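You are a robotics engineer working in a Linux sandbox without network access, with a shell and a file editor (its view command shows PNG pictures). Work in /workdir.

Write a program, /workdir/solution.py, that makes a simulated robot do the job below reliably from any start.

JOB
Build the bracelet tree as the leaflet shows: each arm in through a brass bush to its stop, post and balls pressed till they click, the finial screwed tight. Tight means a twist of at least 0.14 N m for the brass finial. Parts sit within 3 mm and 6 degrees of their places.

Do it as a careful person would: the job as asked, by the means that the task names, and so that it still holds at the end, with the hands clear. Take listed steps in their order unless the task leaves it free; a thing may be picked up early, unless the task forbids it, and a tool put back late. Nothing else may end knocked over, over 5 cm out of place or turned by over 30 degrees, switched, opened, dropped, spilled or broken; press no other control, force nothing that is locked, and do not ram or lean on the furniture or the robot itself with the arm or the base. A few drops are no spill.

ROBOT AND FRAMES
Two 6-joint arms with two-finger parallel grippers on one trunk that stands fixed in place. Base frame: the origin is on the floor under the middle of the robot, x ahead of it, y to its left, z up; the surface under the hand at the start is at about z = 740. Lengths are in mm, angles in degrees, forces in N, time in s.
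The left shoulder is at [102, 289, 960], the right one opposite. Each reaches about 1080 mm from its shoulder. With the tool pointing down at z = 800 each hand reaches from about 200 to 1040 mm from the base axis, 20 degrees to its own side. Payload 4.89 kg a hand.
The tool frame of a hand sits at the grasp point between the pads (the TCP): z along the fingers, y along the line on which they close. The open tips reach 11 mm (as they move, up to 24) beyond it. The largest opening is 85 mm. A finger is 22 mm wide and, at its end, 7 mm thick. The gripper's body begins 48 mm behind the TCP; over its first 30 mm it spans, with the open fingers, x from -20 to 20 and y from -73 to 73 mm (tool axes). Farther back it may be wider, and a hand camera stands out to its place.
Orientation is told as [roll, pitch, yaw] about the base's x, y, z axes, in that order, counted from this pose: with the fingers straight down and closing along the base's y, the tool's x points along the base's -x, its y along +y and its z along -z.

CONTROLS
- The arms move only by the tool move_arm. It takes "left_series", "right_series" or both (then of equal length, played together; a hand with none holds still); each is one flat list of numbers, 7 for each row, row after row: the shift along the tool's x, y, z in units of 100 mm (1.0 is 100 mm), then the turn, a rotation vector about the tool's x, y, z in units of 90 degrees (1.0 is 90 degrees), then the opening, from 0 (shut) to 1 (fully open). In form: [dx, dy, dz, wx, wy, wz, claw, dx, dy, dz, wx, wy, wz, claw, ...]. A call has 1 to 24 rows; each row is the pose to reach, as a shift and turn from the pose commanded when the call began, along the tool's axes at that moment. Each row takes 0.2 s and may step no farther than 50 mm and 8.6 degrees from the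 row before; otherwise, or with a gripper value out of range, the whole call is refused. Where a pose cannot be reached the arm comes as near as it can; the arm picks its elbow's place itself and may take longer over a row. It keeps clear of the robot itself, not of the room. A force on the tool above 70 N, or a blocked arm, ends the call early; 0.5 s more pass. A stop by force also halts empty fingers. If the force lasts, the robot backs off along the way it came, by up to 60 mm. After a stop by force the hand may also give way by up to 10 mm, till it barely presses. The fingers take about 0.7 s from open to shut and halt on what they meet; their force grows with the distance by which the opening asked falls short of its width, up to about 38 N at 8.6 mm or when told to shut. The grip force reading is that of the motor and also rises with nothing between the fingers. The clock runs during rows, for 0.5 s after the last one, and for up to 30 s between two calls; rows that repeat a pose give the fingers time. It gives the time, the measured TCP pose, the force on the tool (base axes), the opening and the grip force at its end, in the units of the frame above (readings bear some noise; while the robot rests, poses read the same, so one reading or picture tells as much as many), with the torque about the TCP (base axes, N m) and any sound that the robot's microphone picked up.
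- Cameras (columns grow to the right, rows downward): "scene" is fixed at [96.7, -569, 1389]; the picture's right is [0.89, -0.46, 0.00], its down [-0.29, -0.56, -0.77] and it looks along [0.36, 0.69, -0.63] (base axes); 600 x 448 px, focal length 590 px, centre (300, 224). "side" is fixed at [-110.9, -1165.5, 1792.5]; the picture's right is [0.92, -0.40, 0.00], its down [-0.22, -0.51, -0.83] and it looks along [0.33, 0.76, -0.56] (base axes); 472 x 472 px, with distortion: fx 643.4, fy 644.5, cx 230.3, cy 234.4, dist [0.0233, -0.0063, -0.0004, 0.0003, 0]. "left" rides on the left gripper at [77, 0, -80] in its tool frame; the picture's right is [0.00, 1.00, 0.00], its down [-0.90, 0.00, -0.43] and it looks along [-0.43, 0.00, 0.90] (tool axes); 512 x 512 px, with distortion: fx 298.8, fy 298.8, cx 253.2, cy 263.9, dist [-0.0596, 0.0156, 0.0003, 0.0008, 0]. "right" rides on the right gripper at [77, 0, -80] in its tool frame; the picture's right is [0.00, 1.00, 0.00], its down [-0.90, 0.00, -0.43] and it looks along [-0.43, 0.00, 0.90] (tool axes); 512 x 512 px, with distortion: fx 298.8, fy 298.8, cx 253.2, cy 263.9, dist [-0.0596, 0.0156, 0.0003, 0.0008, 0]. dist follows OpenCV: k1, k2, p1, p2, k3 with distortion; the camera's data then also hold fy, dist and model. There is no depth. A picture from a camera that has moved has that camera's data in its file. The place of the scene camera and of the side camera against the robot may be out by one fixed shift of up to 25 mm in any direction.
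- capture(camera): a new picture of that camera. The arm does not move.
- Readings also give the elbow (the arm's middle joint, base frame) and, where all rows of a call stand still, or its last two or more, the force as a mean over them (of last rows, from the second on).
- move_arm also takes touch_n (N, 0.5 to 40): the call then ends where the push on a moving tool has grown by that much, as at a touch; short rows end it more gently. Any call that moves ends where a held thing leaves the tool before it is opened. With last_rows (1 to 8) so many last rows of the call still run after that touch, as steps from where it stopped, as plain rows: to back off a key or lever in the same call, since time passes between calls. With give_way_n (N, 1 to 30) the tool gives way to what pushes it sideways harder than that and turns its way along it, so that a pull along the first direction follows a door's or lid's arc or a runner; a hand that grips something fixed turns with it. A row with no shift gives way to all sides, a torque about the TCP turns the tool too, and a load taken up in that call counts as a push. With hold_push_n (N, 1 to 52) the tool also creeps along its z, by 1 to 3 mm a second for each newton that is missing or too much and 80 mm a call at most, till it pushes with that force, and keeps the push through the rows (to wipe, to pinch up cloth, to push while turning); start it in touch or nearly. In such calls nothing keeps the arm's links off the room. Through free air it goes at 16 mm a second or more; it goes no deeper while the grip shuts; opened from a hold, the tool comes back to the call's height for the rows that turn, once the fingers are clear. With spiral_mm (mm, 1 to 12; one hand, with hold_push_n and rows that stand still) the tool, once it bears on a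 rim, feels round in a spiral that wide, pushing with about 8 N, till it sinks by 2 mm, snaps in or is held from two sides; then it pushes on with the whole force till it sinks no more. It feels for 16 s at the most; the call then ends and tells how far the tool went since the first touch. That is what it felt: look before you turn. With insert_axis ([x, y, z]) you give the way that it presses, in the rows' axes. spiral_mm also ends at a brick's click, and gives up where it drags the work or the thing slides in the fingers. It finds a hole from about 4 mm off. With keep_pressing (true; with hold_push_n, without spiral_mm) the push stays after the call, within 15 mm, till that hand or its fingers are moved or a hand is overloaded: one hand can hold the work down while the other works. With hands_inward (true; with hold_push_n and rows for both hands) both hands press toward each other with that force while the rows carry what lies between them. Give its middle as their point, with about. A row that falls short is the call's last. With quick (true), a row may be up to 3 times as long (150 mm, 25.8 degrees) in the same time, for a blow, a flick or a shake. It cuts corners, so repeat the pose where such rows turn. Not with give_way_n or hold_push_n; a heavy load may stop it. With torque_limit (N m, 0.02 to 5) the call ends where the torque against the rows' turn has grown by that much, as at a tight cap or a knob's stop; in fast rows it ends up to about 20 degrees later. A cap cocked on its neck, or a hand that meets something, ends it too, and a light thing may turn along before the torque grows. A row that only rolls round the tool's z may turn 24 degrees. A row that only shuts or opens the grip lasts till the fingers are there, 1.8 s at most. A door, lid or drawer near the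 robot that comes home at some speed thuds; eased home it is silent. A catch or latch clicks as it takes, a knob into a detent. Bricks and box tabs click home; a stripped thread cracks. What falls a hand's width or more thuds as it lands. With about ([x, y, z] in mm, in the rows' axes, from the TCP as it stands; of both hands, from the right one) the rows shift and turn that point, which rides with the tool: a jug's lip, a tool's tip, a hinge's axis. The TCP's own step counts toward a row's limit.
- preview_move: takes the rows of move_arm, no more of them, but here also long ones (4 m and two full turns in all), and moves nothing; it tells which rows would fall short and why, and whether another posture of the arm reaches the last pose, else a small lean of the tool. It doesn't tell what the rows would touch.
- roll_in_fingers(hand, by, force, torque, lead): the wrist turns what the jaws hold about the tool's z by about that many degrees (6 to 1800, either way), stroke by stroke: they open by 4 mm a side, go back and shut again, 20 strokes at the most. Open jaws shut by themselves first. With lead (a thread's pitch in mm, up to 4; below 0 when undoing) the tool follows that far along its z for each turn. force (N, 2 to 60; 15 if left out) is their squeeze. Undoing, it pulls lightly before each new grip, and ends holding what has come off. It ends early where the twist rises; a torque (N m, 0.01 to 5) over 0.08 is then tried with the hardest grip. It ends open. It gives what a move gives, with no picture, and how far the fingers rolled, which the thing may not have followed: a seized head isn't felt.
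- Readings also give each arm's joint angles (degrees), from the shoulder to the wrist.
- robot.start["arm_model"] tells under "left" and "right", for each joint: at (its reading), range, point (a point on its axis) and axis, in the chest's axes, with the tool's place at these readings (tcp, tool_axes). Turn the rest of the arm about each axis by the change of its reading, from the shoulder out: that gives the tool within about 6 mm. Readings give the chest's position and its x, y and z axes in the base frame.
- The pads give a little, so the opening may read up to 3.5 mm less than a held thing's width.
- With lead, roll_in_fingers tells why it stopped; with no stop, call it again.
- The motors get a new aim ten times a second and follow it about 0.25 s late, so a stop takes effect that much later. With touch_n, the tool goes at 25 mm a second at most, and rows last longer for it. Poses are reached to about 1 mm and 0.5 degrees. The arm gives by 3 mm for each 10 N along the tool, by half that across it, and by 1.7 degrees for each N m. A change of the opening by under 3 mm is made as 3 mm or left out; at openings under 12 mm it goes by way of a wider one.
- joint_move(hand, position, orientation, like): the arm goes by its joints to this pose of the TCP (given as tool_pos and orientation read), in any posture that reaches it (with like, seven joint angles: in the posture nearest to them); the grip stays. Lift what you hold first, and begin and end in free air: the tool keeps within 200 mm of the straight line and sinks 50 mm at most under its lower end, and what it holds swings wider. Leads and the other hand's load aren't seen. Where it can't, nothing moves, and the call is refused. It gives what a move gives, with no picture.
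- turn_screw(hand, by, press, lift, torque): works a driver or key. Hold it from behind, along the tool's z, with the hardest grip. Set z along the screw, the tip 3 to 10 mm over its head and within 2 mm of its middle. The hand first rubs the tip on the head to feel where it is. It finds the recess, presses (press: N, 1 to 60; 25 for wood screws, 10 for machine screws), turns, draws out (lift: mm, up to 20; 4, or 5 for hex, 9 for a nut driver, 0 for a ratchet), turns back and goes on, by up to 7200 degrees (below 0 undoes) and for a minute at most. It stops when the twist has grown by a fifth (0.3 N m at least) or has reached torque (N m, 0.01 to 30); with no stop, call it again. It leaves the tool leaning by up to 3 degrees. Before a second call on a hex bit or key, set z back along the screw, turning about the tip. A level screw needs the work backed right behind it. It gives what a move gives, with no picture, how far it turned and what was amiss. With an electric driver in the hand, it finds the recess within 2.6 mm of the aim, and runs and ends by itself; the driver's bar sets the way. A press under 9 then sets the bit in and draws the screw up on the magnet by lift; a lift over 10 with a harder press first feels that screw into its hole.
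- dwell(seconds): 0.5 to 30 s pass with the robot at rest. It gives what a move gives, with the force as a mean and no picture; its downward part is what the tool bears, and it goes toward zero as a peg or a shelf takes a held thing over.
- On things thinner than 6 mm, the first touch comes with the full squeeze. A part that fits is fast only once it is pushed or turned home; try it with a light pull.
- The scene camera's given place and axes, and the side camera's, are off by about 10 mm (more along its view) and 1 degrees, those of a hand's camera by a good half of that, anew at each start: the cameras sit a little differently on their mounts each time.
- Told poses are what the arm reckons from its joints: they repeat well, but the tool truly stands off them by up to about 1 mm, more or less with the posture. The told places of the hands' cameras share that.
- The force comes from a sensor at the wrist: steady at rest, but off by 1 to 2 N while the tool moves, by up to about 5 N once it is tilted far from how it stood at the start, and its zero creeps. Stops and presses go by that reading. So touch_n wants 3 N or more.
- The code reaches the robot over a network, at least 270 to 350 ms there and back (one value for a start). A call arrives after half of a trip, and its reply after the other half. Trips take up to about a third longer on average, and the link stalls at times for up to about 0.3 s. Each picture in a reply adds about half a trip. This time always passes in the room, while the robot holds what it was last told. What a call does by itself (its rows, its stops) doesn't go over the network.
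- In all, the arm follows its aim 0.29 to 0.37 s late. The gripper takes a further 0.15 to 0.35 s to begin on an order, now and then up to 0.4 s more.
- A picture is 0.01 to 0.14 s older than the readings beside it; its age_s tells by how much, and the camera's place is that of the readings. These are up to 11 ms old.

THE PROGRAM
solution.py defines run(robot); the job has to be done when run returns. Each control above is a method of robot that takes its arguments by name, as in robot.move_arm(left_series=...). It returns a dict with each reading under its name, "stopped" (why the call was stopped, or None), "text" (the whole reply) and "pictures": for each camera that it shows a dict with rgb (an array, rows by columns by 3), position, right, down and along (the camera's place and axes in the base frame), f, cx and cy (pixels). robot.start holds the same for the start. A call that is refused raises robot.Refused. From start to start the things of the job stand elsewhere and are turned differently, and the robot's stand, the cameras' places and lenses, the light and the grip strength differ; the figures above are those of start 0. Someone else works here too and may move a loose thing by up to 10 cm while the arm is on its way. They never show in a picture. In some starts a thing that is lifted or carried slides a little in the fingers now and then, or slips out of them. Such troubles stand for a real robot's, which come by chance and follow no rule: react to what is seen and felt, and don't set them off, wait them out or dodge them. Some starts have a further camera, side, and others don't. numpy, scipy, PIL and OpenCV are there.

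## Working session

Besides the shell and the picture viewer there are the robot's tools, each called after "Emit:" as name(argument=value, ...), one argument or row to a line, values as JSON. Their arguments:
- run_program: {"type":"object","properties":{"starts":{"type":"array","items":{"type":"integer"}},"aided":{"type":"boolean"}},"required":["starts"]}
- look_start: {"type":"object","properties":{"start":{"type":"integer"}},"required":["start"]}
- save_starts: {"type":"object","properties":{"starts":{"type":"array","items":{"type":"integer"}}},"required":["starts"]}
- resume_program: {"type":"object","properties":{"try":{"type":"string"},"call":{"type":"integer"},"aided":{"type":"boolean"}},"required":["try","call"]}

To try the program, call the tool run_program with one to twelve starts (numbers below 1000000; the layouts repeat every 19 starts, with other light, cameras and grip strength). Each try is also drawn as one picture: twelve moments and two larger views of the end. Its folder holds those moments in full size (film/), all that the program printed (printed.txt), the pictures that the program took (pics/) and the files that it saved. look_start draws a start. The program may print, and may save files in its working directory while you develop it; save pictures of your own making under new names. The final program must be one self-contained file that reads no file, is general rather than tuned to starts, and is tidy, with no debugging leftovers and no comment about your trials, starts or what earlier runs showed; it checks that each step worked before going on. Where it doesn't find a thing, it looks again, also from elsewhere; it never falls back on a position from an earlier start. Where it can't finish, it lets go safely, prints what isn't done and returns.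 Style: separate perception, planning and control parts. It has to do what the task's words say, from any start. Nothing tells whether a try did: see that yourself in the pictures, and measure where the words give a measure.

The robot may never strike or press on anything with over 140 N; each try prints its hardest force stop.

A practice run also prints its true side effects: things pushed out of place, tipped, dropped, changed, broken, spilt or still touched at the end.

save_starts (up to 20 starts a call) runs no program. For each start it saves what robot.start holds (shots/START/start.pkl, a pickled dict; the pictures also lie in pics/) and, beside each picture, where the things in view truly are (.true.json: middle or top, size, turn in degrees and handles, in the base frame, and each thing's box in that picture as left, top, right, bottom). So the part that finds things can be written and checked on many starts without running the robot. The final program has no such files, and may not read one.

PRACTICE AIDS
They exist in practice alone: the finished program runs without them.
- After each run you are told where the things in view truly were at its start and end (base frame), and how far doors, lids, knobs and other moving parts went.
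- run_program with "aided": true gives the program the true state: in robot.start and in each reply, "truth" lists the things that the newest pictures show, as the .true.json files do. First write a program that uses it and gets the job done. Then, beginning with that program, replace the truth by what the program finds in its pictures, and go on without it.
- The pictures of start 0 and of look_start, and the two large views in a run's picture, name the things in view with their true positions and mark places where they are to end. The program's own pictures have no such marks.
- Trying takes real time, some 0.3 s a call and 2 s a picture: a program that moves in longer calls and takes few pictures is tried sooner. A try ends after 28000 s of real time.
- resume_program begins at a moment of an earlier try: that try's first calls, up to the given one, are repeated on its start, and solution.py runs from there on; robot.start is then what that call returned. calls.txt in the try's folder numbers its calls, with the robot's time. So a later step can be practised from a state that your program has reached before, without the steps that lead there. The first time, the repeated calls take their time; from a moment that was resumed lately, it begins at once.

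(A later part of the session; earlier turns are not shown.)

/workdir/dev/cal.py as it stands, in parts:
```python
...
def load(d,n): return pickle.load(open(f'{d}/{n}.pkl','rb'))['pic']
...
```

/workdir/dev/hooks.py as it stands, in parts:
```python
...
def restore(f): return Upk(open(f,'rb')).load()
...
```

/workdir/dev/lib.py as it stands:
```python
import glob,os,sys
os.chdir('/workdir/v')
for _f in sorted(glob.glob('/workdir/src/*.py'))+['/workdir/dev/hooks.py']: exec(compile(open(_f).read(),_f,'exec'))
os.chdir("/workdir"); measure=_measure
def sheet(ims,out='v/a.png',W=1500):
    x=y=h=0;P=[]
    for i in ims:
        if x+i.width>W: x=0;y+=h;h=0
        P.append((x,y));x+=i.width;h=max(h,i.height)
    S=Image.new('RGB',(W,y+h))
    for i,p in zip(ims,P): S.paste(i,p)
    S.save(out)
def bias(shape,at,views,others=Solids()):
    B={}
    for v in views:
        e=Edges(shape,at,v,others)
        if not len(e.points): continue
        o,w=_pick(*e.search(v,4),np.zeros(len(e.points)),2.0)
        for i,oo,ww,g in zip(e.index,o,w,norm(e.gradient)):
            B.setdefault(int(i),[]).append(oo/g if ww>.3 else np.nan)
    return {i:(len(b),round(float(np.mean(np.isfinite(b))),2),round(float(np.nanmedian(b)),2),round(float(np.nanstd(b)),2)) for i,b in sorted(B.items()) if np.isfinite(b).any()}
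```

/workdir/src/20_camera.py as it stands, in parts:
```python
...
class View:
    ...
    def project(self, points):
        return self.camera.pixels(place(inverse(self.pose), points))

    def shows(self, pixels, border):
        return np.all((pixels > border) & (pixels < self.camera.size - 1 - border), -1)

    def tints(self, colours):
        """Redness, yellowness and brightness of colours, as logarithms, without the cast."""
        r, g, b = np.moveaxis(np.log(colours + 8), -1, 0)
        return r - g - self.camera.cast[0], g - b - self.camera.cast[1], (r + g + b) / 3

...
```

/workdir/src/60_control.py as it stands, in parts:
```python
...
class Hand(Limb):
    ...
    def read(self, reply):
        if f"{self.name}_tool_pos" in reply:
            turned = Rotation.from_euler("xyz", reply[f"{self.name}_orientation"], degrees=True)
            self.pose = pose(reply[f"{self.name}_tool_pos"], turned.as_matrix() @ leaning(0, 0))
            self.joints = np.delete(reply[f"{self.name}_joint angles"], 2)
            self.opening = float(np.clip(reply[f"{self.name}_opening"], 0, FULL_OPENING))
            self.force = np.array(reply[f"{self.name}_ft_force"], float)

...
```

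Emit:
run_program(
  starts=[1,2,3,4,5,6,8,10,11,12,13,14],
  aided=true,
)

```text
start 1: the program ran to its end; ended at 188 s after 30 calls; force stops 0; side effects: none; picture: runs/021_start1/film.png
truly, at the start (base frame, mm): weighted tree foot middle [636.0, 400.0, 755.0], turned 84.0 degrees; square collar middle [457.0, 380.0, 748.0], turned 179.0 degrees; cross arm middle [511.0, 714.0, 765.0], turned -64.0 degrees; cross arm middle [529.0, 676.0, 765.0], turned -64.0 degrees; cross arm middle [547.0, 638.0, 765.0], turned -64.0 degrees; cross arm middle [565.0, 601.0, 765.0], turned -64.0 degrees; cross arm middle [584.0, 562.0, 765.0], turned -64.0 degrees; tree post middle [650.0, 189.0, 755.0], turned -76.0 degrees; end ball middle [438.0, 31.0, 758.0], turned -92.0 degrees; end ball middle [436.0, -29.0, 758.0], turned -92.0 degrees; end ball middle [503.0, 29.0, 758.0], turned -92.0 degrees; end ball middle [501.0, -31.0, 758.0], turned -92.0 degrees; end ball middle [568.0, 26.0, 758.0], turned -92.0 degrees; brass finial middle [566.0, -34.0, 765.0], turned -92.0 degrees; knob board middle [502.0, -1.0, 747.0], turned -92.0 degrees; arm rest board middle [553.0, 641.0, 752.0], turned -64.0 degrees
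truly, at the end (base frame, mm): weighted tree foot middle [636.0, 400.0, 755.0], turned 84.0 degrees; square collar middle [457.0, 380.0, 748.0], turned 179.0 degrees; cross arm middle [511.0, 714.0, 765.0], turned -64.0 degrees; cross arm middle [529.0, 676.0, 765.0], turned -64.0 degrees; cross arm middle [547.0, 638.0, 765.0], turned -64.0 degrees; cross arm middle [565.0, 601.0, 765.0], turned -64.0 degrees; cross arm middle [584.0, 562.0, 765.0], turned -64.0 degrees; tree post middle [650.0, 189.0, 755.0], turned -76.0 degrees; end ball middle [438.0, 31.0, 758.0], turned -92.0 degrees; end ball middle [436.0, -29.0, 758.0], turned -92.0 degrees; end ball middle [503.0, 29.0, 758.0], turned -92.0 degrees; end ball middle [501.0, -31.0, 758.0], turned -92.0 degrees; end ball middle [568.0, 26.0, 758.0], turned -92.0 degrees; brass finial middle [566.0, -34.0, 765.0], turned -92.0 degrees; arm rest board middle [553.0, 641.0, 752.0], turned -64.0 degrees
[6] setback: no free way for the left hand
[10] setback: no free way for the left hand
[14] setback: no free way for the left hand
[18] setback: no free way for the left hand
[22] setback: no free way for the left hand
[26] setback: no free way for the left hand
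[30] setback: no free way for the left hand
[30] FAILED at 0 room surveyed
calls 30 sim 187.8 real 385 cpu 171

start 2: the program ran to its end; ended at 147 s after 98 calls; force stops 0; side effects: none; picture: runs/021_start2/film.png
truly, at the start (base frame, mm): weighted tree foot middle [486.0, 17.0, 755.0], turned 121.0 degrees; square collar middle [318.0, 41.0, 748.0], turned 22.0 degrees; cross arm middle [325.0, 337.0, 765.0], turned -64.0 degrees; cross arm middle [343.0, 300.0, 765.0], turned -64.0 degrees; cross arm middle [362.0, 262.0, 765.0], turned -64.0 degrees; cross arm middle [380.0, 225.0, 765.0], turned -64.0 degrees; cross arm middle [399.0, 186.0, 765.0], turned -64.0 degrees; tree post middle [403.0, -163.0, 755.0], turned -87.0 degrees; end ball middle [431.0, -250.0, 758.0], turned -107.0 degrees; end ball middle [414.0, -308.0, 758.0], turned -107.0 degrees; end ball middle [493.0, -269.0, 758.0], turned -107.0 degrees; end ball middle [476.0, -326.0, 758.0], turned -107.0 degrees; end ball middle [556.0, -288.0, 758.0], turned -107.0 degrees; brass finial middle [538.0, -345.0, 765.0], turned -107.0 degrees; leaflet middle [722.0, 122.0, 873.0], turned -96.0 degrees; salt lamp middle [574.0, -511.0, 835.0], turned -90.0 degrees
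truly, at the end (base frame, mm): weighted tree foot middle [486.0, 17.0, 755.0], turned 121.0 degrees; square collar middle [318.0, 41.0, 748.0], turned 22.0 degrees; cross arm middle [325.0, 337.0, 765.0], turned -64.0 degrees; cross arm middle [343.0, 300.0, 765.0], turned -64.0 degrees; cross arm middle [362.0, 262.0, 765.0], turned -64.0 degrees; cross arm middle [380.0, 225.0, 765.0], turned -64.0 degrees; cross arm middle [399.0, 186.0, 765.0], turned -64.0 degrees; tree post middle [403.0, -163.0, 755.0], turned -87.0 degrees; end ball middle [431.0, -250.0, 758.0], turned -107.0 degrees; end ball middle [414.0, -308.0, 758.0], turned -107.0 degrees; end ball middle [493.0, -269.0, 758.0], turned -107.0 degrees; end ball middle [476.0, -326.0, 758.0], turned -107.0 degrees; end ball middle [556.0, -288.0, 758.0], turned -107.0 degrees; brass finial middle [538.0, -345.0, 765.0], turned -107.0 degrees; leaflet middle [722.0, 122.0, 873.0], turned -96.0 degrees; arm rest board middle [367.0, 265.0, 752.0], turned -64.0 degrees
calls 98 sim 146.8 real 256 cpu 24

start 3: the program ran to its end; ended at 149 s after 96 calls; force stops 0; side effects: none; picture: runs/021_start3/film.png
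truly, at the start (base frame, mm): weighted tree foot middle [464.0, 60.0, 755.0], turned 105.0 degrees; square collar middle [322.0, 11.0, 748.0], turned 90.0 degrees; cross arm middle [413.0, 374.0, 765.0], turned -87.0 degrees; cross arm middle [415.0, 333.0, 765.0], turned -87.0 degrees; cross arm middle [417.0, 291.0, 765.0], turned -87.0 degrees; cross arm middle [420.0, 250.0, 765.0], turned -87.0 degrees; cross arm middle [422.0, 207.0, 765.0], turned -87.0 degrees; tree post middle [355.0, -113.0, 755.0], turned -95.0 degrees; end ball middle [239.0, -227.0, 758.0], turned -81.0 degrees; end ball middle [248.0, -286.0, 758.0], turned -81.0 degrees; end ball middle [303.0, -217.0, 758.0], turned -81.0 degrees; end ball middle [312.0, -276.0, 758.0], turned -81.0 degrees; end ball middle [367.0, -207.0, 758.0], turned -81.0 degrees; brass finial middle [376.0, -267.0, 765.0], turned -81.0 degrees; arm rest board middle [424.0, 292.0, 752.0], turned -87.0 degrees; leaflet middle [710.0, 83.0, 873.0], turned -91.0 degrees
truly, at the end (base frame, mm): weighted tree foot middle [464.0, 60.0, 755.0], turned 105.0 degrees; square collar middle [322.0, 11.0, 748.0], turned 90.0 degrees; cross arm middle [413.0, 374.0, 765.0], turned -87.0 degrees; cross arm middle [415.0, 333.0, 765.0], turned -87.0 degrees; cross arm middle [417.0, 291.0, 765.0], turned -87.0 degrees; cross arm middle [420.0, 250.0, 765.0], turned -87.0 degrees; cross arm middle [422.0, 207.0, 765.0], turned -87.0 degrees; tree post middle [355.0, -113.0, 755.0], turned -95.0 degrees; end ball middle [239.0, -227.0, 758.0], turned -81.0 degrees; end ball middle [248.0, -286.0, 758.0], turned -81.0 degrees; end ball middle [303.0, -217.0, 758.0], turned -81.0 degrees; end ball middle [312.0, -276.0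, 758.0], turned -81.0 degrees; end ball middle [367.0, -207.0, 758.0], turned -81.0 degrees; brass finial middle [376.0, -267.0, 765.0], turned -81.0 degrees; leaflet middle [710.0, 83.0, 873.0], turned -91.0 degrees; arm rest board middle [424.0, 292.0, 752.0], turned -87.0 degrees
calls 96 sim 148.6 real 275 cpu 23

start 4: the program ran to its end; ended at 150 s after 100 calls; force stops 0; side effects: none; picture: runs/021_start4/film.png
truly, at the start (base frame, mm): weighted tree foot middle [541.0, -3.0, 755.0], turned -60.0 degrees; square collar middle [295.0, 95.0, 748.0], turned -96.0 degrees; cross arm middle [477.0, 316.0, 765.0], turned -64.0 degrees; cross arm middle [495.0, 278.0, 765.0], turned -64.0 degrees; cross arm middle [513.0, 240.0, 765.0], turned -64.0 degrees; cross arm middle [531.0, 203.0, 765.0], turned -64.0 degrees; cross arm middle [550.0, 165.0, 765.0], turned -64.0 degrees; tree post middle [457.0, -198.0, 755.0], turned -97.0 degrees; end ball middle [441.0, -360.0, 758.0], turned -64.0 degrees; end ball middle [467.0, -414.0, 758.0], turned -64.0 degrees; end ball middle [499.0, -331.0, 758.0], turned -64.0 degrees; end ball middle [525.0, -385.0, 758.0], turned -64.0 degrees; end ball middle [557.0, -302.0, 758.0], turned -64.0 degrees; brass finial middle [584.0, -356.0, 765.0], turned -64.0 degrees; knob board middle [512.0, -358.0, 747.0], turned -64.0 degrees; leaflet middle [789.0, 91.0, 873.0], turned -81.0 degrees
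truly, at the end (base frame, mm): weighted tree foot middle [541.0, -3.0, 755.0], turned -60.0 degrees; square collar middle [295.0, 95.0, 748.0], turned -96.0 degrees; cross arm middle [477.0, 316.0, 765.0], turned -64.0 degrees; cross arm middle [495.0, 278.0, 765.0], turned -64.0 degrees; cross arm middle [513.0, 240.0, 765.0], turned -64.0 degrees; cross arm middle [531.0, 203.0, 765.0], turned -64.0 degrees; cross arm middle [550.0, 165.0, 765.0], turned -64.0 degrees; tree post middle [457.0, -198.0, 755.0], turned -97.0 degrees; end ball middle [441.0, -360.0, 758.0], turned -64.0 degrees; end ball middle [467.0, -414.0, 758.0], turned -64.0 degrees; end ball middle [499.0, -331.0, 758.0], turned -64.0 degrees; end ball middle [525.0, -385.0, 758.0], turned -64.0 degrees; end ball middle [557.0, -302.0, 758.0], turned -64.0 degrees; brass finial middle [584.0, -356.0, 765.0], turned -64.0 degrees; leaflet middle [789.0, 91.0, 873.0], turned -81.0 degrees; arm rest board middle [519.0, 244.0, 752.0], turned -64.0 degrees
calls 100 sim 148.8 real 245 cpu 23

start 5: the program ran to its end; ended at 1359 s after 736 calls; force stops 0; side effects: none; picture: runs/021_start5/film.png
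truly, at the start (base frame, mm): weighted tree foot middle [337.0, 194.0, 755.0], turned 85.0 degrees; square collar middle [502.0, -150.0, 748.0], turned -98.0 degrees; cross arm middle [408.0, 537.0, 765.0], turned -109.0 degrees; cross arm middle [394.0, 498.0, 765.0], turned -109.0 degrees; cross arm middle [380.0, 458.0, 765.0], turned -109.0 degrees; cross arm middle [367.0, 419.0, 765.0], turned -109.0 degrees; cross arm middle [353.0, 378.0, 765.0], turned -109.0 degrees; tree post middle [445.0, 2.0, 755.0], turned -111.0 degrees; end ball middle [284.0, -170.0, 758.0], turned -102.0 degrees; end ball middle [272.0, -229.0, 758.0], turned -102.0 degrees; end ball middle [348.0, -183.0, 758.0], turned -102.0 degrees; end ball middle [336.0, -242.0, 758.0], turned -102.0 degrees; end ball middle [411.0, -196.0, 758.0], turned -102.0 degrees; brass finial middle [399.0, -255.0, 765.0], turned -102.0 degrees; leaflet middle [725.0, 71.0, 873.0], turned -93.0 degrees; arm rest board middle [387.0, 456.0, 752.0], turned -109.0 degrees
truly, at the end (base frame, mm): weighted tree foot middle [337.0, 194.0, 755.0], turned 85.0 degrees; square collar middle [502.0, -150.0, 748.0], turned -98.0 degrees; cross arm middle [408.0, 537.0, 765.0], turned -109.0 degrees; cross arm middle [394.0, 498.0, 765.0], turned -109.0 degrees; cross arm middle [380.0, 458.0, 765.0], turned -109.0 degrees; cross arm middle [367.0, 419.0, 765.0], turned -109.0 degrees; cross arm middle [353.0, 378.0, 765.0], turned -109.0 degrees; tree post middle [445.0, 2.0, 755.0], turned -111.0 degrees; end ball middle [284.0, -170.0, 758.0], turned -102.0 degrees; end ball middle [272.0, -229.0, 758.0], turned -102.0 degrees; end ball middle [348.0, -183.0, 758.0], turned -102.0 degrees; end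 ball middle [336.0, -242.0, 758.0], turned -102.0 degrees; end ball middle [411.0, -196.0, 758.0], turned -102.0 degrees; brass finial middle [399.0, -255.0, 765.0], turned -102.0 degrees; blue lead middle [311.0, -440.0, 743.0]; blue plug middle [444.0, -498.0, 747.0], turned -90.0 degrees
[150] setback: 5 of the balls not found
[256] setback: 5 of the balls not found
[350] setback: 5 of the balls not found
[448] setback: 5 of the balls not found
[544] setback: 5 of the balls not found
[638] setback: 5 of the balls not found
[734] setback: 5 of the balls not found
[734] FAILED at 1 parts found
calls 736 sim 1358.5 real 1297 cpu 153

start 6: the program ran to its end; ended at 157 s after 100 calls; force stops 0; side effects: none; picture: runs/021_start6/film.png
truly, at the start (base frame, mm): weighted tree foot middle [523.0, 68.0, 755.0], turned -115.0 degrees; square collar middle [291.0, 168.0, 748.0], turned 176.0 degrees; cross arm middle [465.0, 459.0, 765.0], turned -68.0 degrees; cross arm middle [481.0, 420.0, 765.0], turned -68.0 degrees; cross arm middle [496.0, 381.0, 765.0], turned -68.0 degrees; cross arm middle [511.0, 343.0, 765.0], turned -68.0 degrees; cross arm middle [527.0, 303.0, 765.0], turned -68.0 degrees; tree post middle [424.0, -111.0, 755.0], turned -102.0 degrees; end ball middle [410.0, -221.0, 758.0], turned -104.0 degrees; end ball middle [396.0, -279.0, 758.0], turned -104.0 degrees; end ball middle [474.0, -236.0, 758.0], turned -104.0 degrees; end ball middle [460.0, -295.0, 758.0], turned -104.0 degrees; end ball middle [537.0, -252.0, 758.0], turned -104.0 degrees; brass finial middle [523.0, -310.0, 765.0], turned -104.0 degrees; leaflet middle [771.0, 7.0, 873.0], turned -94.0 degrees; arm rest board middle [502.0, 384.0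, 752.0], turned -68.0 degrees
truly, at the end (base frame, mm): weighted tree foot middle [523.0, 68.0, 755.0], turned -115.0 degrees; square collar middle [291.0, 168.0, 748.0], turned 176.0 degrees; cross arm middle [465.0, 459.0, 765.0], turned -68.0 degrees; cross arm middle [481.0, 420.0, 765.0], turned -68.0 degrees; cross arm middle [496.0, 381.0, 765.0], turned -68.0 degrees; cross arm middle [511.0, 343.0, 765.0], turned -68.0 degrees; cross arm middle [527.0, 303.0, 765.0], turned -68.0 degrees; tree post middle [424.0, -111.0, 755.0], turned -102.0 degrees; end ball middle [410.0, -221.0, 758.0], turned -104.0 degrees; end ball middle [396.0, -279.0, 758.0], turned -104.0 degrees; end ball middle [474.0, -236.0, 758.0], turned -104.0 degrees; end ball middle [460.0, -295.0, 758.0], turned -104.0 degrees; end ball middle [537.0, -252.0, 758.0], turned -104.0 degrees; brass finial middle [523.0, -310.0, 765.0], turned -104.0 degrees; leaflet middle [771.0, 7.0, 873.0], turned -94.0 degrees; arm rest board middle [502.0, 384.0, 752.0], turned -68.0 degrees
calls 100 sim 156.6 real 274 cpu 23

start 8: the program ran to its end; ended at 146 s after 100 calls; force stops 0; side effects: none; picture: runs/021_start8/film.png
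truly, at the start (base frame, mm): weighted tree foot middle [454.0, -10.0, 755.0], turned 11.0 degrees; square collar middle [313.0, -364.0, 748.0], turned 110.0 degrees; cross arm middle [493.0, 301.0, 765.0], turned -84.0 degrees; cross arm middle [498.0, 259.0, 765.0], turned -84.0 degrees; cross arm middle [502.0, 217.0, 765.0], turned -84.0 degrees; cross arm middle [506.0, 177.0, 765.0], turned -84.0 degrees; cross arm middle [510.0, 134.0, 765.0], turned -84.0 degrees; tree post middle [426.0, -164.0, 755.0], turned -82.0 degrees; end ball middle [402.0, -310.0, 758.0], turned -68.0 degrees; end ball middle [424.0, -366.0, 758.0], turned -68.0 degrees; end ball middle [462.0, -286.0, 758.0], turned -68.0 degrees; end ball middle [484.0, -341.0, 758.0], turned -68.0 degrees; end ball middle [522.0, -261.0, 758.0], turned -68.0 degrees; brass finial middle [545.0, -317.0, 765.0], turned -68.0 degrees; arm rest board middle [508.0, 218.0, 752.0], turned -84.0 degrees; leaflet middle [762.0, 101.0, 873.0], turned -94.0 degrees
truly, at the end (base frame, mm): weighted tree foot middle [454.0, -10.0, 755.0], turned 11.0 degrees; square collar middle [313.0, -364.0, 748.0], turned 110.0 degrees; cross arm middle [493.0, 301.0, 765.0], turned -84.0 degrees; cross arm middle [498.0, 259.0, 765.0], turned -84.0 degrees; cross arm middle [502.0, 217.0, 765.0], turned -84.0 degrees; cross arm middle [506.0, 177.0, 765.0], turned -84.0 degrees; cross arm middle [510.0, 134.0, 765.0], turned -84.0 degrees; tree post middle [426.0, -164.0, 755.0], turned -82.0 degrees; end ball middle [402.0, -310.0, 758.0], turned -68.0 degrees; end ball middle [424.0, -366.0, 758.0], turned -68.0 degrees; end ball middle [462.0, -286.0, 758.0], turned -68.0 degrees; end ball middle [484.0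, -341.0, 758.0], turned -68.0 degrees; end ball middle [522.0, -261.0, 758.0], turned -68.0 degrees; brass finial middle [545.0, -317.0, 765.0], turned -68.0 degrees; arm rest board middle [508.0, 218.0, 752.0], turned -84.0 degrees; leaflet middle [762.0, 101.0, 873.0], turned -94.0 degrees
calls 100 sim 145.8 real 215 cpu 22

start 10: the program ran to its end; ended at 170 s after 104 calls; force stops 0; side effects: none; picture: runs/021_start10/film.png
truly, at the start (base frame, mm): weighted tree foot middle [528.0, 210.0, 755.0], turned 10.0 degrees; square collar middle [275.0, 232.0, 748.0], turned -109.0 degrees; cross arm middle [384.0, 537.0, 765.0], turned -88.0 degrees; cross arm middle [385.0, 495.0, 765.0], turned -88.0 degrees; cross arm middle [386.0, 453.0, 765.0], turned -88.0 degrees; cross arm middle [387.0, 412.0, 765.0], turned -88.0 degrees; cross arm middle [389.0, 369.0, 765.0], turned -88.0 degrees; tree post middle [345.0, -16.0, 755.0], turned -101.0 degrees; end ball middle [334.0, -188.0, 758.0], turned -86.0 degrees; end ball middle [338.0, -248.0, 758.0], turned -86.0 degrees; end ball middle [399.0, -184.0, 758.0], turned -86.0 degrees; end ball middle [403.0, -244.0, 758.0], turned -86.0 degrees; end ball middle [464.0, -180.0, 758.0], turned -86.0 degrees; brass finial middle [468.0, -240.0, 765.0], turned -86.0 degrees; leaflet middle [738.0, 135.0, 873.0], turned -92.0 degrees; arm rest board middle [393.0, 454.0, 752.0], turned -88.0 degrees
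truly, at the end (base frame, mm): weighted tree foot middle [528.0, 210.0, 755.0], turned 10.0 degrees; square collar middle [275.0, 232.0, 748.0], turned -109.0 degrees; cross arm middle [384.0, 537.0, 765.0], turned -88.0 degrees; cross arm middle [385.0, 495.0, 765.0], turned -88.0 degrees; cross arm middle [386.0, 453.0, 765.0], turned -88.0 degrees; cross arm middle [387.0, 412.0, 765.0], turned -88.0 degrees; cross arm middle [389.0, 369.0, 765.0], turned -88.0 degrees; tree post middle [345.0, -16.0, 755.0], turned -101.0 degrees; end ball middle [334.0, -188.0, 758.0], turned -86.0 degrees; end ball middle [338.0, -248.0, 758.0], turned -86.0 degrees; end ball middle [399.0, -184.0, 758.0], turned -86.0 degrees; end ball middle [403.0, -244.0, 758.0], turned -86.0 degrees; end ball middle [464.0, -180.0, 758.0], turned -86.0 degrees; brass finial middle [468.0, -240.0, 765.0], turned -86.0 degrees; leaflet middle [738.0, 135.0, 873.0], turned -92.0 degrees; arm rest board middle [393.0, 454.0, 752.0], turned -88.0 degrees
calls 104 sim 169.8 real 271 cpu 26

start 11: the program ran to its end; ended at 191 s after 115 calls; force stops 0; side effects: none; picture: runs/021_start11/film.png
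truly, at the start (base frame, mm): weighted tree foot middle [481.0, 47.0, 755.0], turned -150.0 degrees; square collar middle [295.0, -48.0, 748.0], turned -66.0 degrees; cross arm middle [328.0, 421.0, 765.0], turned -69.0 degrees; cross arm middle [343.0, 382.0, 765.0], turned -69.0 degrees; cross arm middle [359.0, 343.0, 765.0], turned -69.0 degrees; cross arm middle [374.0, 305.0, 765.0], turned -69.0 degrees; cross arm middle [389.0, 265.0, 765.0], turned -69.0 degrees; tree post middle [443.0, -165.0, 755.0], turned -84.0 degrees; end ball middle [357.0, -263.0, 758.0], turned -109.0 degrees; end ball middle [338.0, -320.0, 758.0], turned -109.0 degrees; end ball middle [418.0, -284.0, 758.0], turned -109.0 degrees; end ball middle [399.0, -341.0, 758.0], turned -109.0 degrees; end ball middle [480.0, -305.0, 758.0], turned -109.0 degrees; brass finial middle [461.0, -361.0, 765.0], turned -109.0 degrees; leaflet middle [737.0, 147.0, 873.0], turned -86.0 degrees; arm rest board middle [365.0, 346.0, 752.0], turned -69.0 degrees
truly, at the end (base frame, mm): weighted tree foot middle [481.0, 47.0, 755.0], turned -150.0 degrees; square collar middle [295.0, -48.0, 748.0], turned -66.0 degrees; cross arm middle [328.0, 421.0, 765.0], turned -69.0 degrees; cross arm middle [343.0, 382.0, 765.0], turned -69.0 degrees; cross arm middle [359.0, 343.0, 765.0], turned -69.0 degrees; cross arm middle [374.0, 305.0, 765.0], turned -69.0 degrees; cross arm middle [389.0, 265.0, 765.0], turned -69.0 degrees; tree post middle [443.0, -165.0, 755.0], turned -84.0 degrees; end ball middle [357.0, -263.0, 758.0], turned -109.0 degrees; end ball middle [338.0, -320.0, 758.0], turned -109.0 degrees; end ball middle [418.0, -284.0, 758.0], turned -109.0 degrees; end ball middle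 [399.0, -341.0, 758.0], turned -109.0 degrees; end ball middle [480.0, -305.0, 758.0], turned -109.0 degrees; brass finial middle [461.0, -361.0, 765.0], turned -109.0 degrees; arm rest board middle [365.0, 346.0, 752.0], turned -69.0 degrees; leaflet middle [737.0, 147.0, 873.0], turned -86.0 degrees
calls 115 sim 190.7 real 279 cpu 23

start 12: the program ran to its end; ended at 158 s after 102 calls; force stops 0; side effects: none; picture: runs/021_start12/film.png
truly, at the start (base frame, mm): weighted tree foot middle [497.0, -56.0, 755.0], turned 21.0 degrees; square collar middle [357.0, -17.0, 748.0], turned 36.0 degrees; cross arm middle [549.0, 296.0, 765.0], turned -95.0 degrees; cross arm middle [545.0, 254.0, 765.0], turned -95.0 degrees; cross arm middle [542.0, 212.0, 765.0], turned -95.0 degrees; cross arm middle [538.0, 171.0, 765.0], turned -95.0 degrees; cross arm middle [534.0, 128.0, 765.0], turned -95.0 degrees; tree post middle [418.0, -257.0, 755.0], turned -77.0 degrees; end ball middle [378.0, -365.0, 758.0], turned -103.0 degrees; end ball middle [365.0, -423.0, 758.0], turned -103.0 degrees; end ball middle [442.0, -379.0, 758.0], turned -103.0 degrees; end ball middle [428.0, -438.0, 758.0], turned -103.0 degrees; end ball middle [505.0, -394.0, 758.0], turned -103.0 degrees; brass finial middle [491.0, -453.0, 765.0], turned -103.0 degrees; arm rest board middle [548.0, 212.0, 752.0], turned -95.0 degrees; salt lamp middle [624.0, -611.0, 835.0], turned -90.0 degrees
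truly, at the end (base frame, mm): weighted tree foot middle [497.0, -56.0, 755.0], turned 21.0 degrees; square collar middle [357.0, -17.0, 748.0], turned 36.0 degrees; cross arm middle [549.0, 296.0, 765.0], turned -95.0 degrees; cross arm middle [545.0, 254.0, 765.0], turned -95.0 degrees; cross arm middle [542.0, 212.0, 765.0], turned -95.0 degrees; cross arm middle [538.0, 171.0, 765.0], turned -95.0 degrees; cross arm middle [534.0, 128.0, 765.0], turned -95.0 degrees; tree post middle [418.0, -257.0, 755.0], turned -77.0 degrees; end ball middle [378.0, -365.0, 758.0], turned -103.0 degrees; end ball middle [365.0, -423.0, 758.0], turned -103.0 degrees; end ball middle [442.0, -379.0, 758.0], turned -103.0 degrees; end ball middle [428.0, -438.0, 758.0], turned -103.0 degrees; end ball middle [505.0, -394.0, 758.0], turned -103.0 degrees; brass finial middle [491.0, -453.0, 765.0], turned -103.0 degrees; leaflet middle [790.0, -140.0, 873.0], turned -84.0 degrees; knob board middle [435.0, -409.0, 747.0], turned -103.0 degrees
calls 102 sim 157.6 real 268 cpu 23

start 13: the program ran to its end; ended at 155 s after 100 calls; force stops 0; side effects: none; picture: runs/021_start13/film.png
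truly, at the start (base frame, mm): weighted tree foot middle [513.0, 38.0, 755.0], turned -143.0 degrees; square collar middle [334.0, -10.0, 748.0], turned 130.0 degrees; cross arm middle [492.0, 400.0, 765.0], turned -95.0 degrees; cross arm middle [488.0, 358.0, 765.0], turned -95.0 degrees; cross arm middle [484.0, 316.0, 765.0], turned -95.0 degrees; cross arm middle [481.0, 276.0, 765.0], turned -95.0 degrees; cross arm middle [477.0, 233.0, 765.0], turned -95.0 degrees; tree post middle [405.0, -166.0, 755.0], turned -87.0 degrees; end ball middle [412.0, -268.0, 758.0], turned -86.0 degrees; end ball middle [416.0, -328.0, 758.0], turned -86.0 degrees; end ball middle [477.0, -264.0, 758.0], turned -86.0 degrees; end ball middle [481.0, -324.0, 758.0], turned -86.0 degrees; end ball middle [542.0, -260.0, 758.0], turned -86.0 degrees; brass finial middle [546.0, -320.0, 765.0], turned -86.0 degrees; salt lamp middle [574.0, -511.0, 835.0], turned -90.0 degrees; knob board middle [479.0, -294.0, 747.0], turned -86.0 degrees
truly, at the end (base frame, mm): weighted tree foot middle [513.0, 38.0, 755.0], turned -143.0 degrees; square collar middle [334.0, -10.0, 748.0], turned 130.0 degrees; cross arm middle [492.0, 400.0, 765.0], turned -95.0 degrees; cross arm middle [488.0, 358.0, 765.0], turned -95.0 degrees; cross arm middle [484.0, 316.0, 765.0], turned -95.0 degrees; cross arm middle [481.0, 276.0, 765.0], turned -95.0 degrees; cross arm middle [477.0, 233.0, 765.0], turned -95.0 degrees; tree post middle [405.0, -166.0, 755.0], turned -87.0 degrees; end ball middle [412.0, -268.0, 758.0], turned -86.0 degrees; end ball middle [416.0, -328.0, 758.0], turned -86.0 degrees; end ball middle [477.0, -264.0, 758.0], turned -86.0 degrees; end ball middle [481.0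, -324.0, 758.0], turned -86.0 degrees; end ball middle [542.0, -260.0, 758.0], turned -86.0 degrees; brass finial middle [546.0, -320.0, 765.0], turned -86.0 degrees; arm rest board middle [491.0, 316.0, 752.0], turned -95.0 degrees
calls 100 sim 154.7 real 254 cpu 22

start 14: the program ran to its end; ended at 140 s after 98 calls; force stops 0; side effects: none; picture: runs/021_start14/film.png
truly, at the start (base frame, mm): weighted tree foot middle [485.0, 44.0, 755.0], turned 141.0 degrees; square collar middle [316.0, 32.0, 748.0], turned -3.0 degrees; cross arm middle [489.0, 367.0, 765.0], turned -100.0 degrees; cross arm middle [482.0, 325.0, 765.0], turned -100.0 degrees; cross arm middle [475.0, 284.0, 765.0], turned -100.0 degrees; cross arm middle [468.0, 244.0, 765.0], turned -100.0 degrees; cross arm middle [460.0, 201.0, 765.0], turned -100.0 degrees; tree post middle [395.0, -126.0, 755.0], turned -95.0 degrees; end ball middle [386.0, -235.0, 758.0], turned -92.0 degrees; end ball middle [384.0, -294.0, 758.0], turned -92.0 degrees; end ball middle [451.0, -237.0, 758.0], turned -92.0 degrees; end ball middle [449.0, -297.0, 758.0], turned -92.0 degrees; end ball middle [516.0, -239.0, 758.0], turned -92.0 degrees; brass finial middle [514.0, -299.0, 765.0], turned -92.0 degrees; leaflet middle [738.0, 136.0, 873.0], turned -101.0 degrees; arm rest board middle [481.0, 284.0, 752.0], turned -100.0 degrees
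truly, at the end (base frame, mm): weighted tree foot middle [485.0, 44.0, 755.0], turned 141.0 degrees; square collar middle [316.0, 32.0, 748.0], turned -3.0 degrees; cross arm middle [489.0, 367.0, 765.0], turned -100.0 degrees; cross arm middle [482.0, 325.0, 765.0], turned -100.0 degrees; cross arm middle [475.0, 284.0, 765.0], turned -100.0 degrees; cross arm middle [468.0, 244.0, 765.0], turned -100.0 degrees; cross arm middle [460.0, 201.0, 765.0], turned -100.0 degrees; tree post middle [395.0, -126.0, 755.0], turned -95.0 degrees; end ball middle [386.0, -235.0, 758.0], turned -92.0 degrees; end ball middle [384.0, -294.0, 758.0], turned -92.0 degrees; end ball middle [451.0, -237.0, 758.0], turned -92.0 degrees; end ball middle [449.0, -297.0, 758.0], turned -92.0 degrees; end ball middle [516.0, -239.0, 758.0], turned -92.0 degrees; brass finial middle [514.0, -299.0, 765.0], turned -92.0 degrees; leaflet middle [738.0, 136.0, 873.0], turned -101.0 degrees; arm rest board middle [481.0, 284.0, 752.0], turned -100.0 degrees
calls 98 sim 139.7 real 256 cpu 25
```

```bash
cd /workdir; head -12 runs/021_start1/log.txt | cut -c1-200; cat > /tmp/a.py <<'E'
exec(open('/workdir/dev/lib.py').read())
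import pickle
for s in range(19):
    d=pickle.load(open(f'shots/{s}/start.pkl','rb'))
    print(s,d['left_tool_pos'],d['right_tool_pos'],end=' | ' if s%2==0 else '\n')
A,_,_=restore(glob.glob('runs/021_start5/fail*')[0])
print()
for h in A.hands: print(h.camera.cast)
V=A.sight.room.views
P=np.array([[284,-170,757],[348,-183,757],[411,-196,757],[272,-229,757]],float)
ims=[]
for v in V:
    px=v.project(P)
    if v.shows(px,20).all() and len(ims)<6:
        c=np.array([v.image[int(y)-2:int(y)+3,int(x)-2:int(x)+3].mean((0,1)) for x,y in px]); print(np.array(v.tints(c)).T.round(2).tolist())
        ims.append(Image.fromarray(v.rgb).resize((380,380)))
sheet(ims[:4],W=1520)
E
python3 /tmp/a.py
```

```text
[0 0s] STEP 0 room surveyed
[1 2s]     mv {'left_series': 4} [ 406.1  527.  1120. ] F[-0.4  0.  -0.5] o85.0 q[-39. -22. 111.  89.  90. -39.]   
[2 3s]     mv {'left_series': 2} [ 406.   526.9 1119.8] F[-0.4  0.  -0.5] o85.0 q[-39. -22. 111.  89.  90. -39.]   
[3 5s]     mv {'right_series': 6} [ 466.3   85.6 1119.7] F[-0.1 -0.5  0. ] o85.0 q[39. 20. 70. 90. 90. 39.]   
[4 6s]     mv {'right_series': 2} [ 466.3   85.7 1119.6] F[-0.2 -0.5 -0.2] o85.0 q[39. 20. 70. 90. 90. 39.]   
[6 11s]     mv {'right_series': 18} [ 361.1 -329.6 1170.7] F[ 0.3 -0.5  0.5] o85.0 q[ -9. -28. 107.  79.  90.  -8.]   
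[6 11s] setback: no free way for the left hand
[7 35s]     mv {'left_series': 2} [ 406.1  526.9 1119.8] F[-0.2 -0.1 -0.1] o85.0 q[-39. -22. 111.  89.  90. -39.]   
[8 37s]     mv {'left_series': 2} [ 406.1  526.9 1119.8] F[-0.1  0.1 -0.5] o85.0 q[-39. -22. 111.  89.  90. -39.]   
[9 38s]     mv {'right_series': 2} [ 361.2 -329.6 1170.6] F[ 0.3 -0.4  0.4] o85.0 q[ -8. -28. 107.  79.  90.  -8.]   
[10 39s]     mv {'right_series': 2} [ 361.2 -329.6 1170.6] F[ 0.2 -0.5  0.8] o85.0 q[ -8. -28. 107.  79.  90.  -8.]   
[10 39s] setback: no free way for the left hand
0 [610.6, 454.6, 1050.1] [553.4, -92.3, 1079.1] | 1 [405.7, 527.1, 1048.4] [466.6, 85.8, 999.5]
2 [537.0, 160.9, 1047.1] [682.1, -321.9, 1077.6] | 3 [518.8, 306.2, 1047.5] [644.0, -214.1, 993.1]
4 [641.9, 254.1, 1006.8] [534.4, -265.8, 1000.7] | 5 [508.5, 431.9, 1060.7] [561.0, -11.6, 1016.7]
6 [669.3, 345.9, 1000.8] [622.0, -141.6, 1025.3] | 7 [574.4, 252.7, 1015.9] [613.1, -152.5, 1004.8]
8 [524.2, 199.6, 1059.5] [618.2, -310.7, 1083.9] | 9 [571.0, 292.7, 1057.0] [539.6, -151.2, 1043.1]
10 [607.7, 462.9, 1065.5] [560.6, -14.3, 1064.9] | 11 [583.3, 269.1, 1049.3] [587.7, -241.5, 1075.7]
12 [603.1, 152.3, 1049.6] [590.0, -457.6, 1088.8] | 13 [505.8, 242.7, 1070.0] [684.4, -316.5, 1001.3]
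14 [595.0, 275.1, 1037.9] [660.7, -245.2, 1019.6] | 15 [626.6, 305.1, 1053.8] [524.0, -199.3, 1040.7]
16 [545.7, 481.2, 1016.8] [557.5, -61.8, 1065.8] | 17 [567.0, 273.9, 1016.3] [523.4, -200.9, 1096.5]
18 [612.5, 340.1, 1085.8] [567.7, -223.5, 1007.5] | 
[0.04 0.02]
[-0.03 -0.06]
[[0.02, 0.1, 5.33], [0.02, 0.1, 5.33], [0.03, 0.1, 5.29], [0.03, 0.11, 5.29]]
[[-0.15, 0.05, 5.22], [-0.15, 0.05, 5.25], [-0.15, 0.06, 5.23], [-0.16, 0.05, 5.2]]
[[-0.16, 0.06, 5.08], [-0.16, 0.06, 5.14], [-0.15, 0.06, 5.12], [-0.16, 0.06, 5.02]]
```

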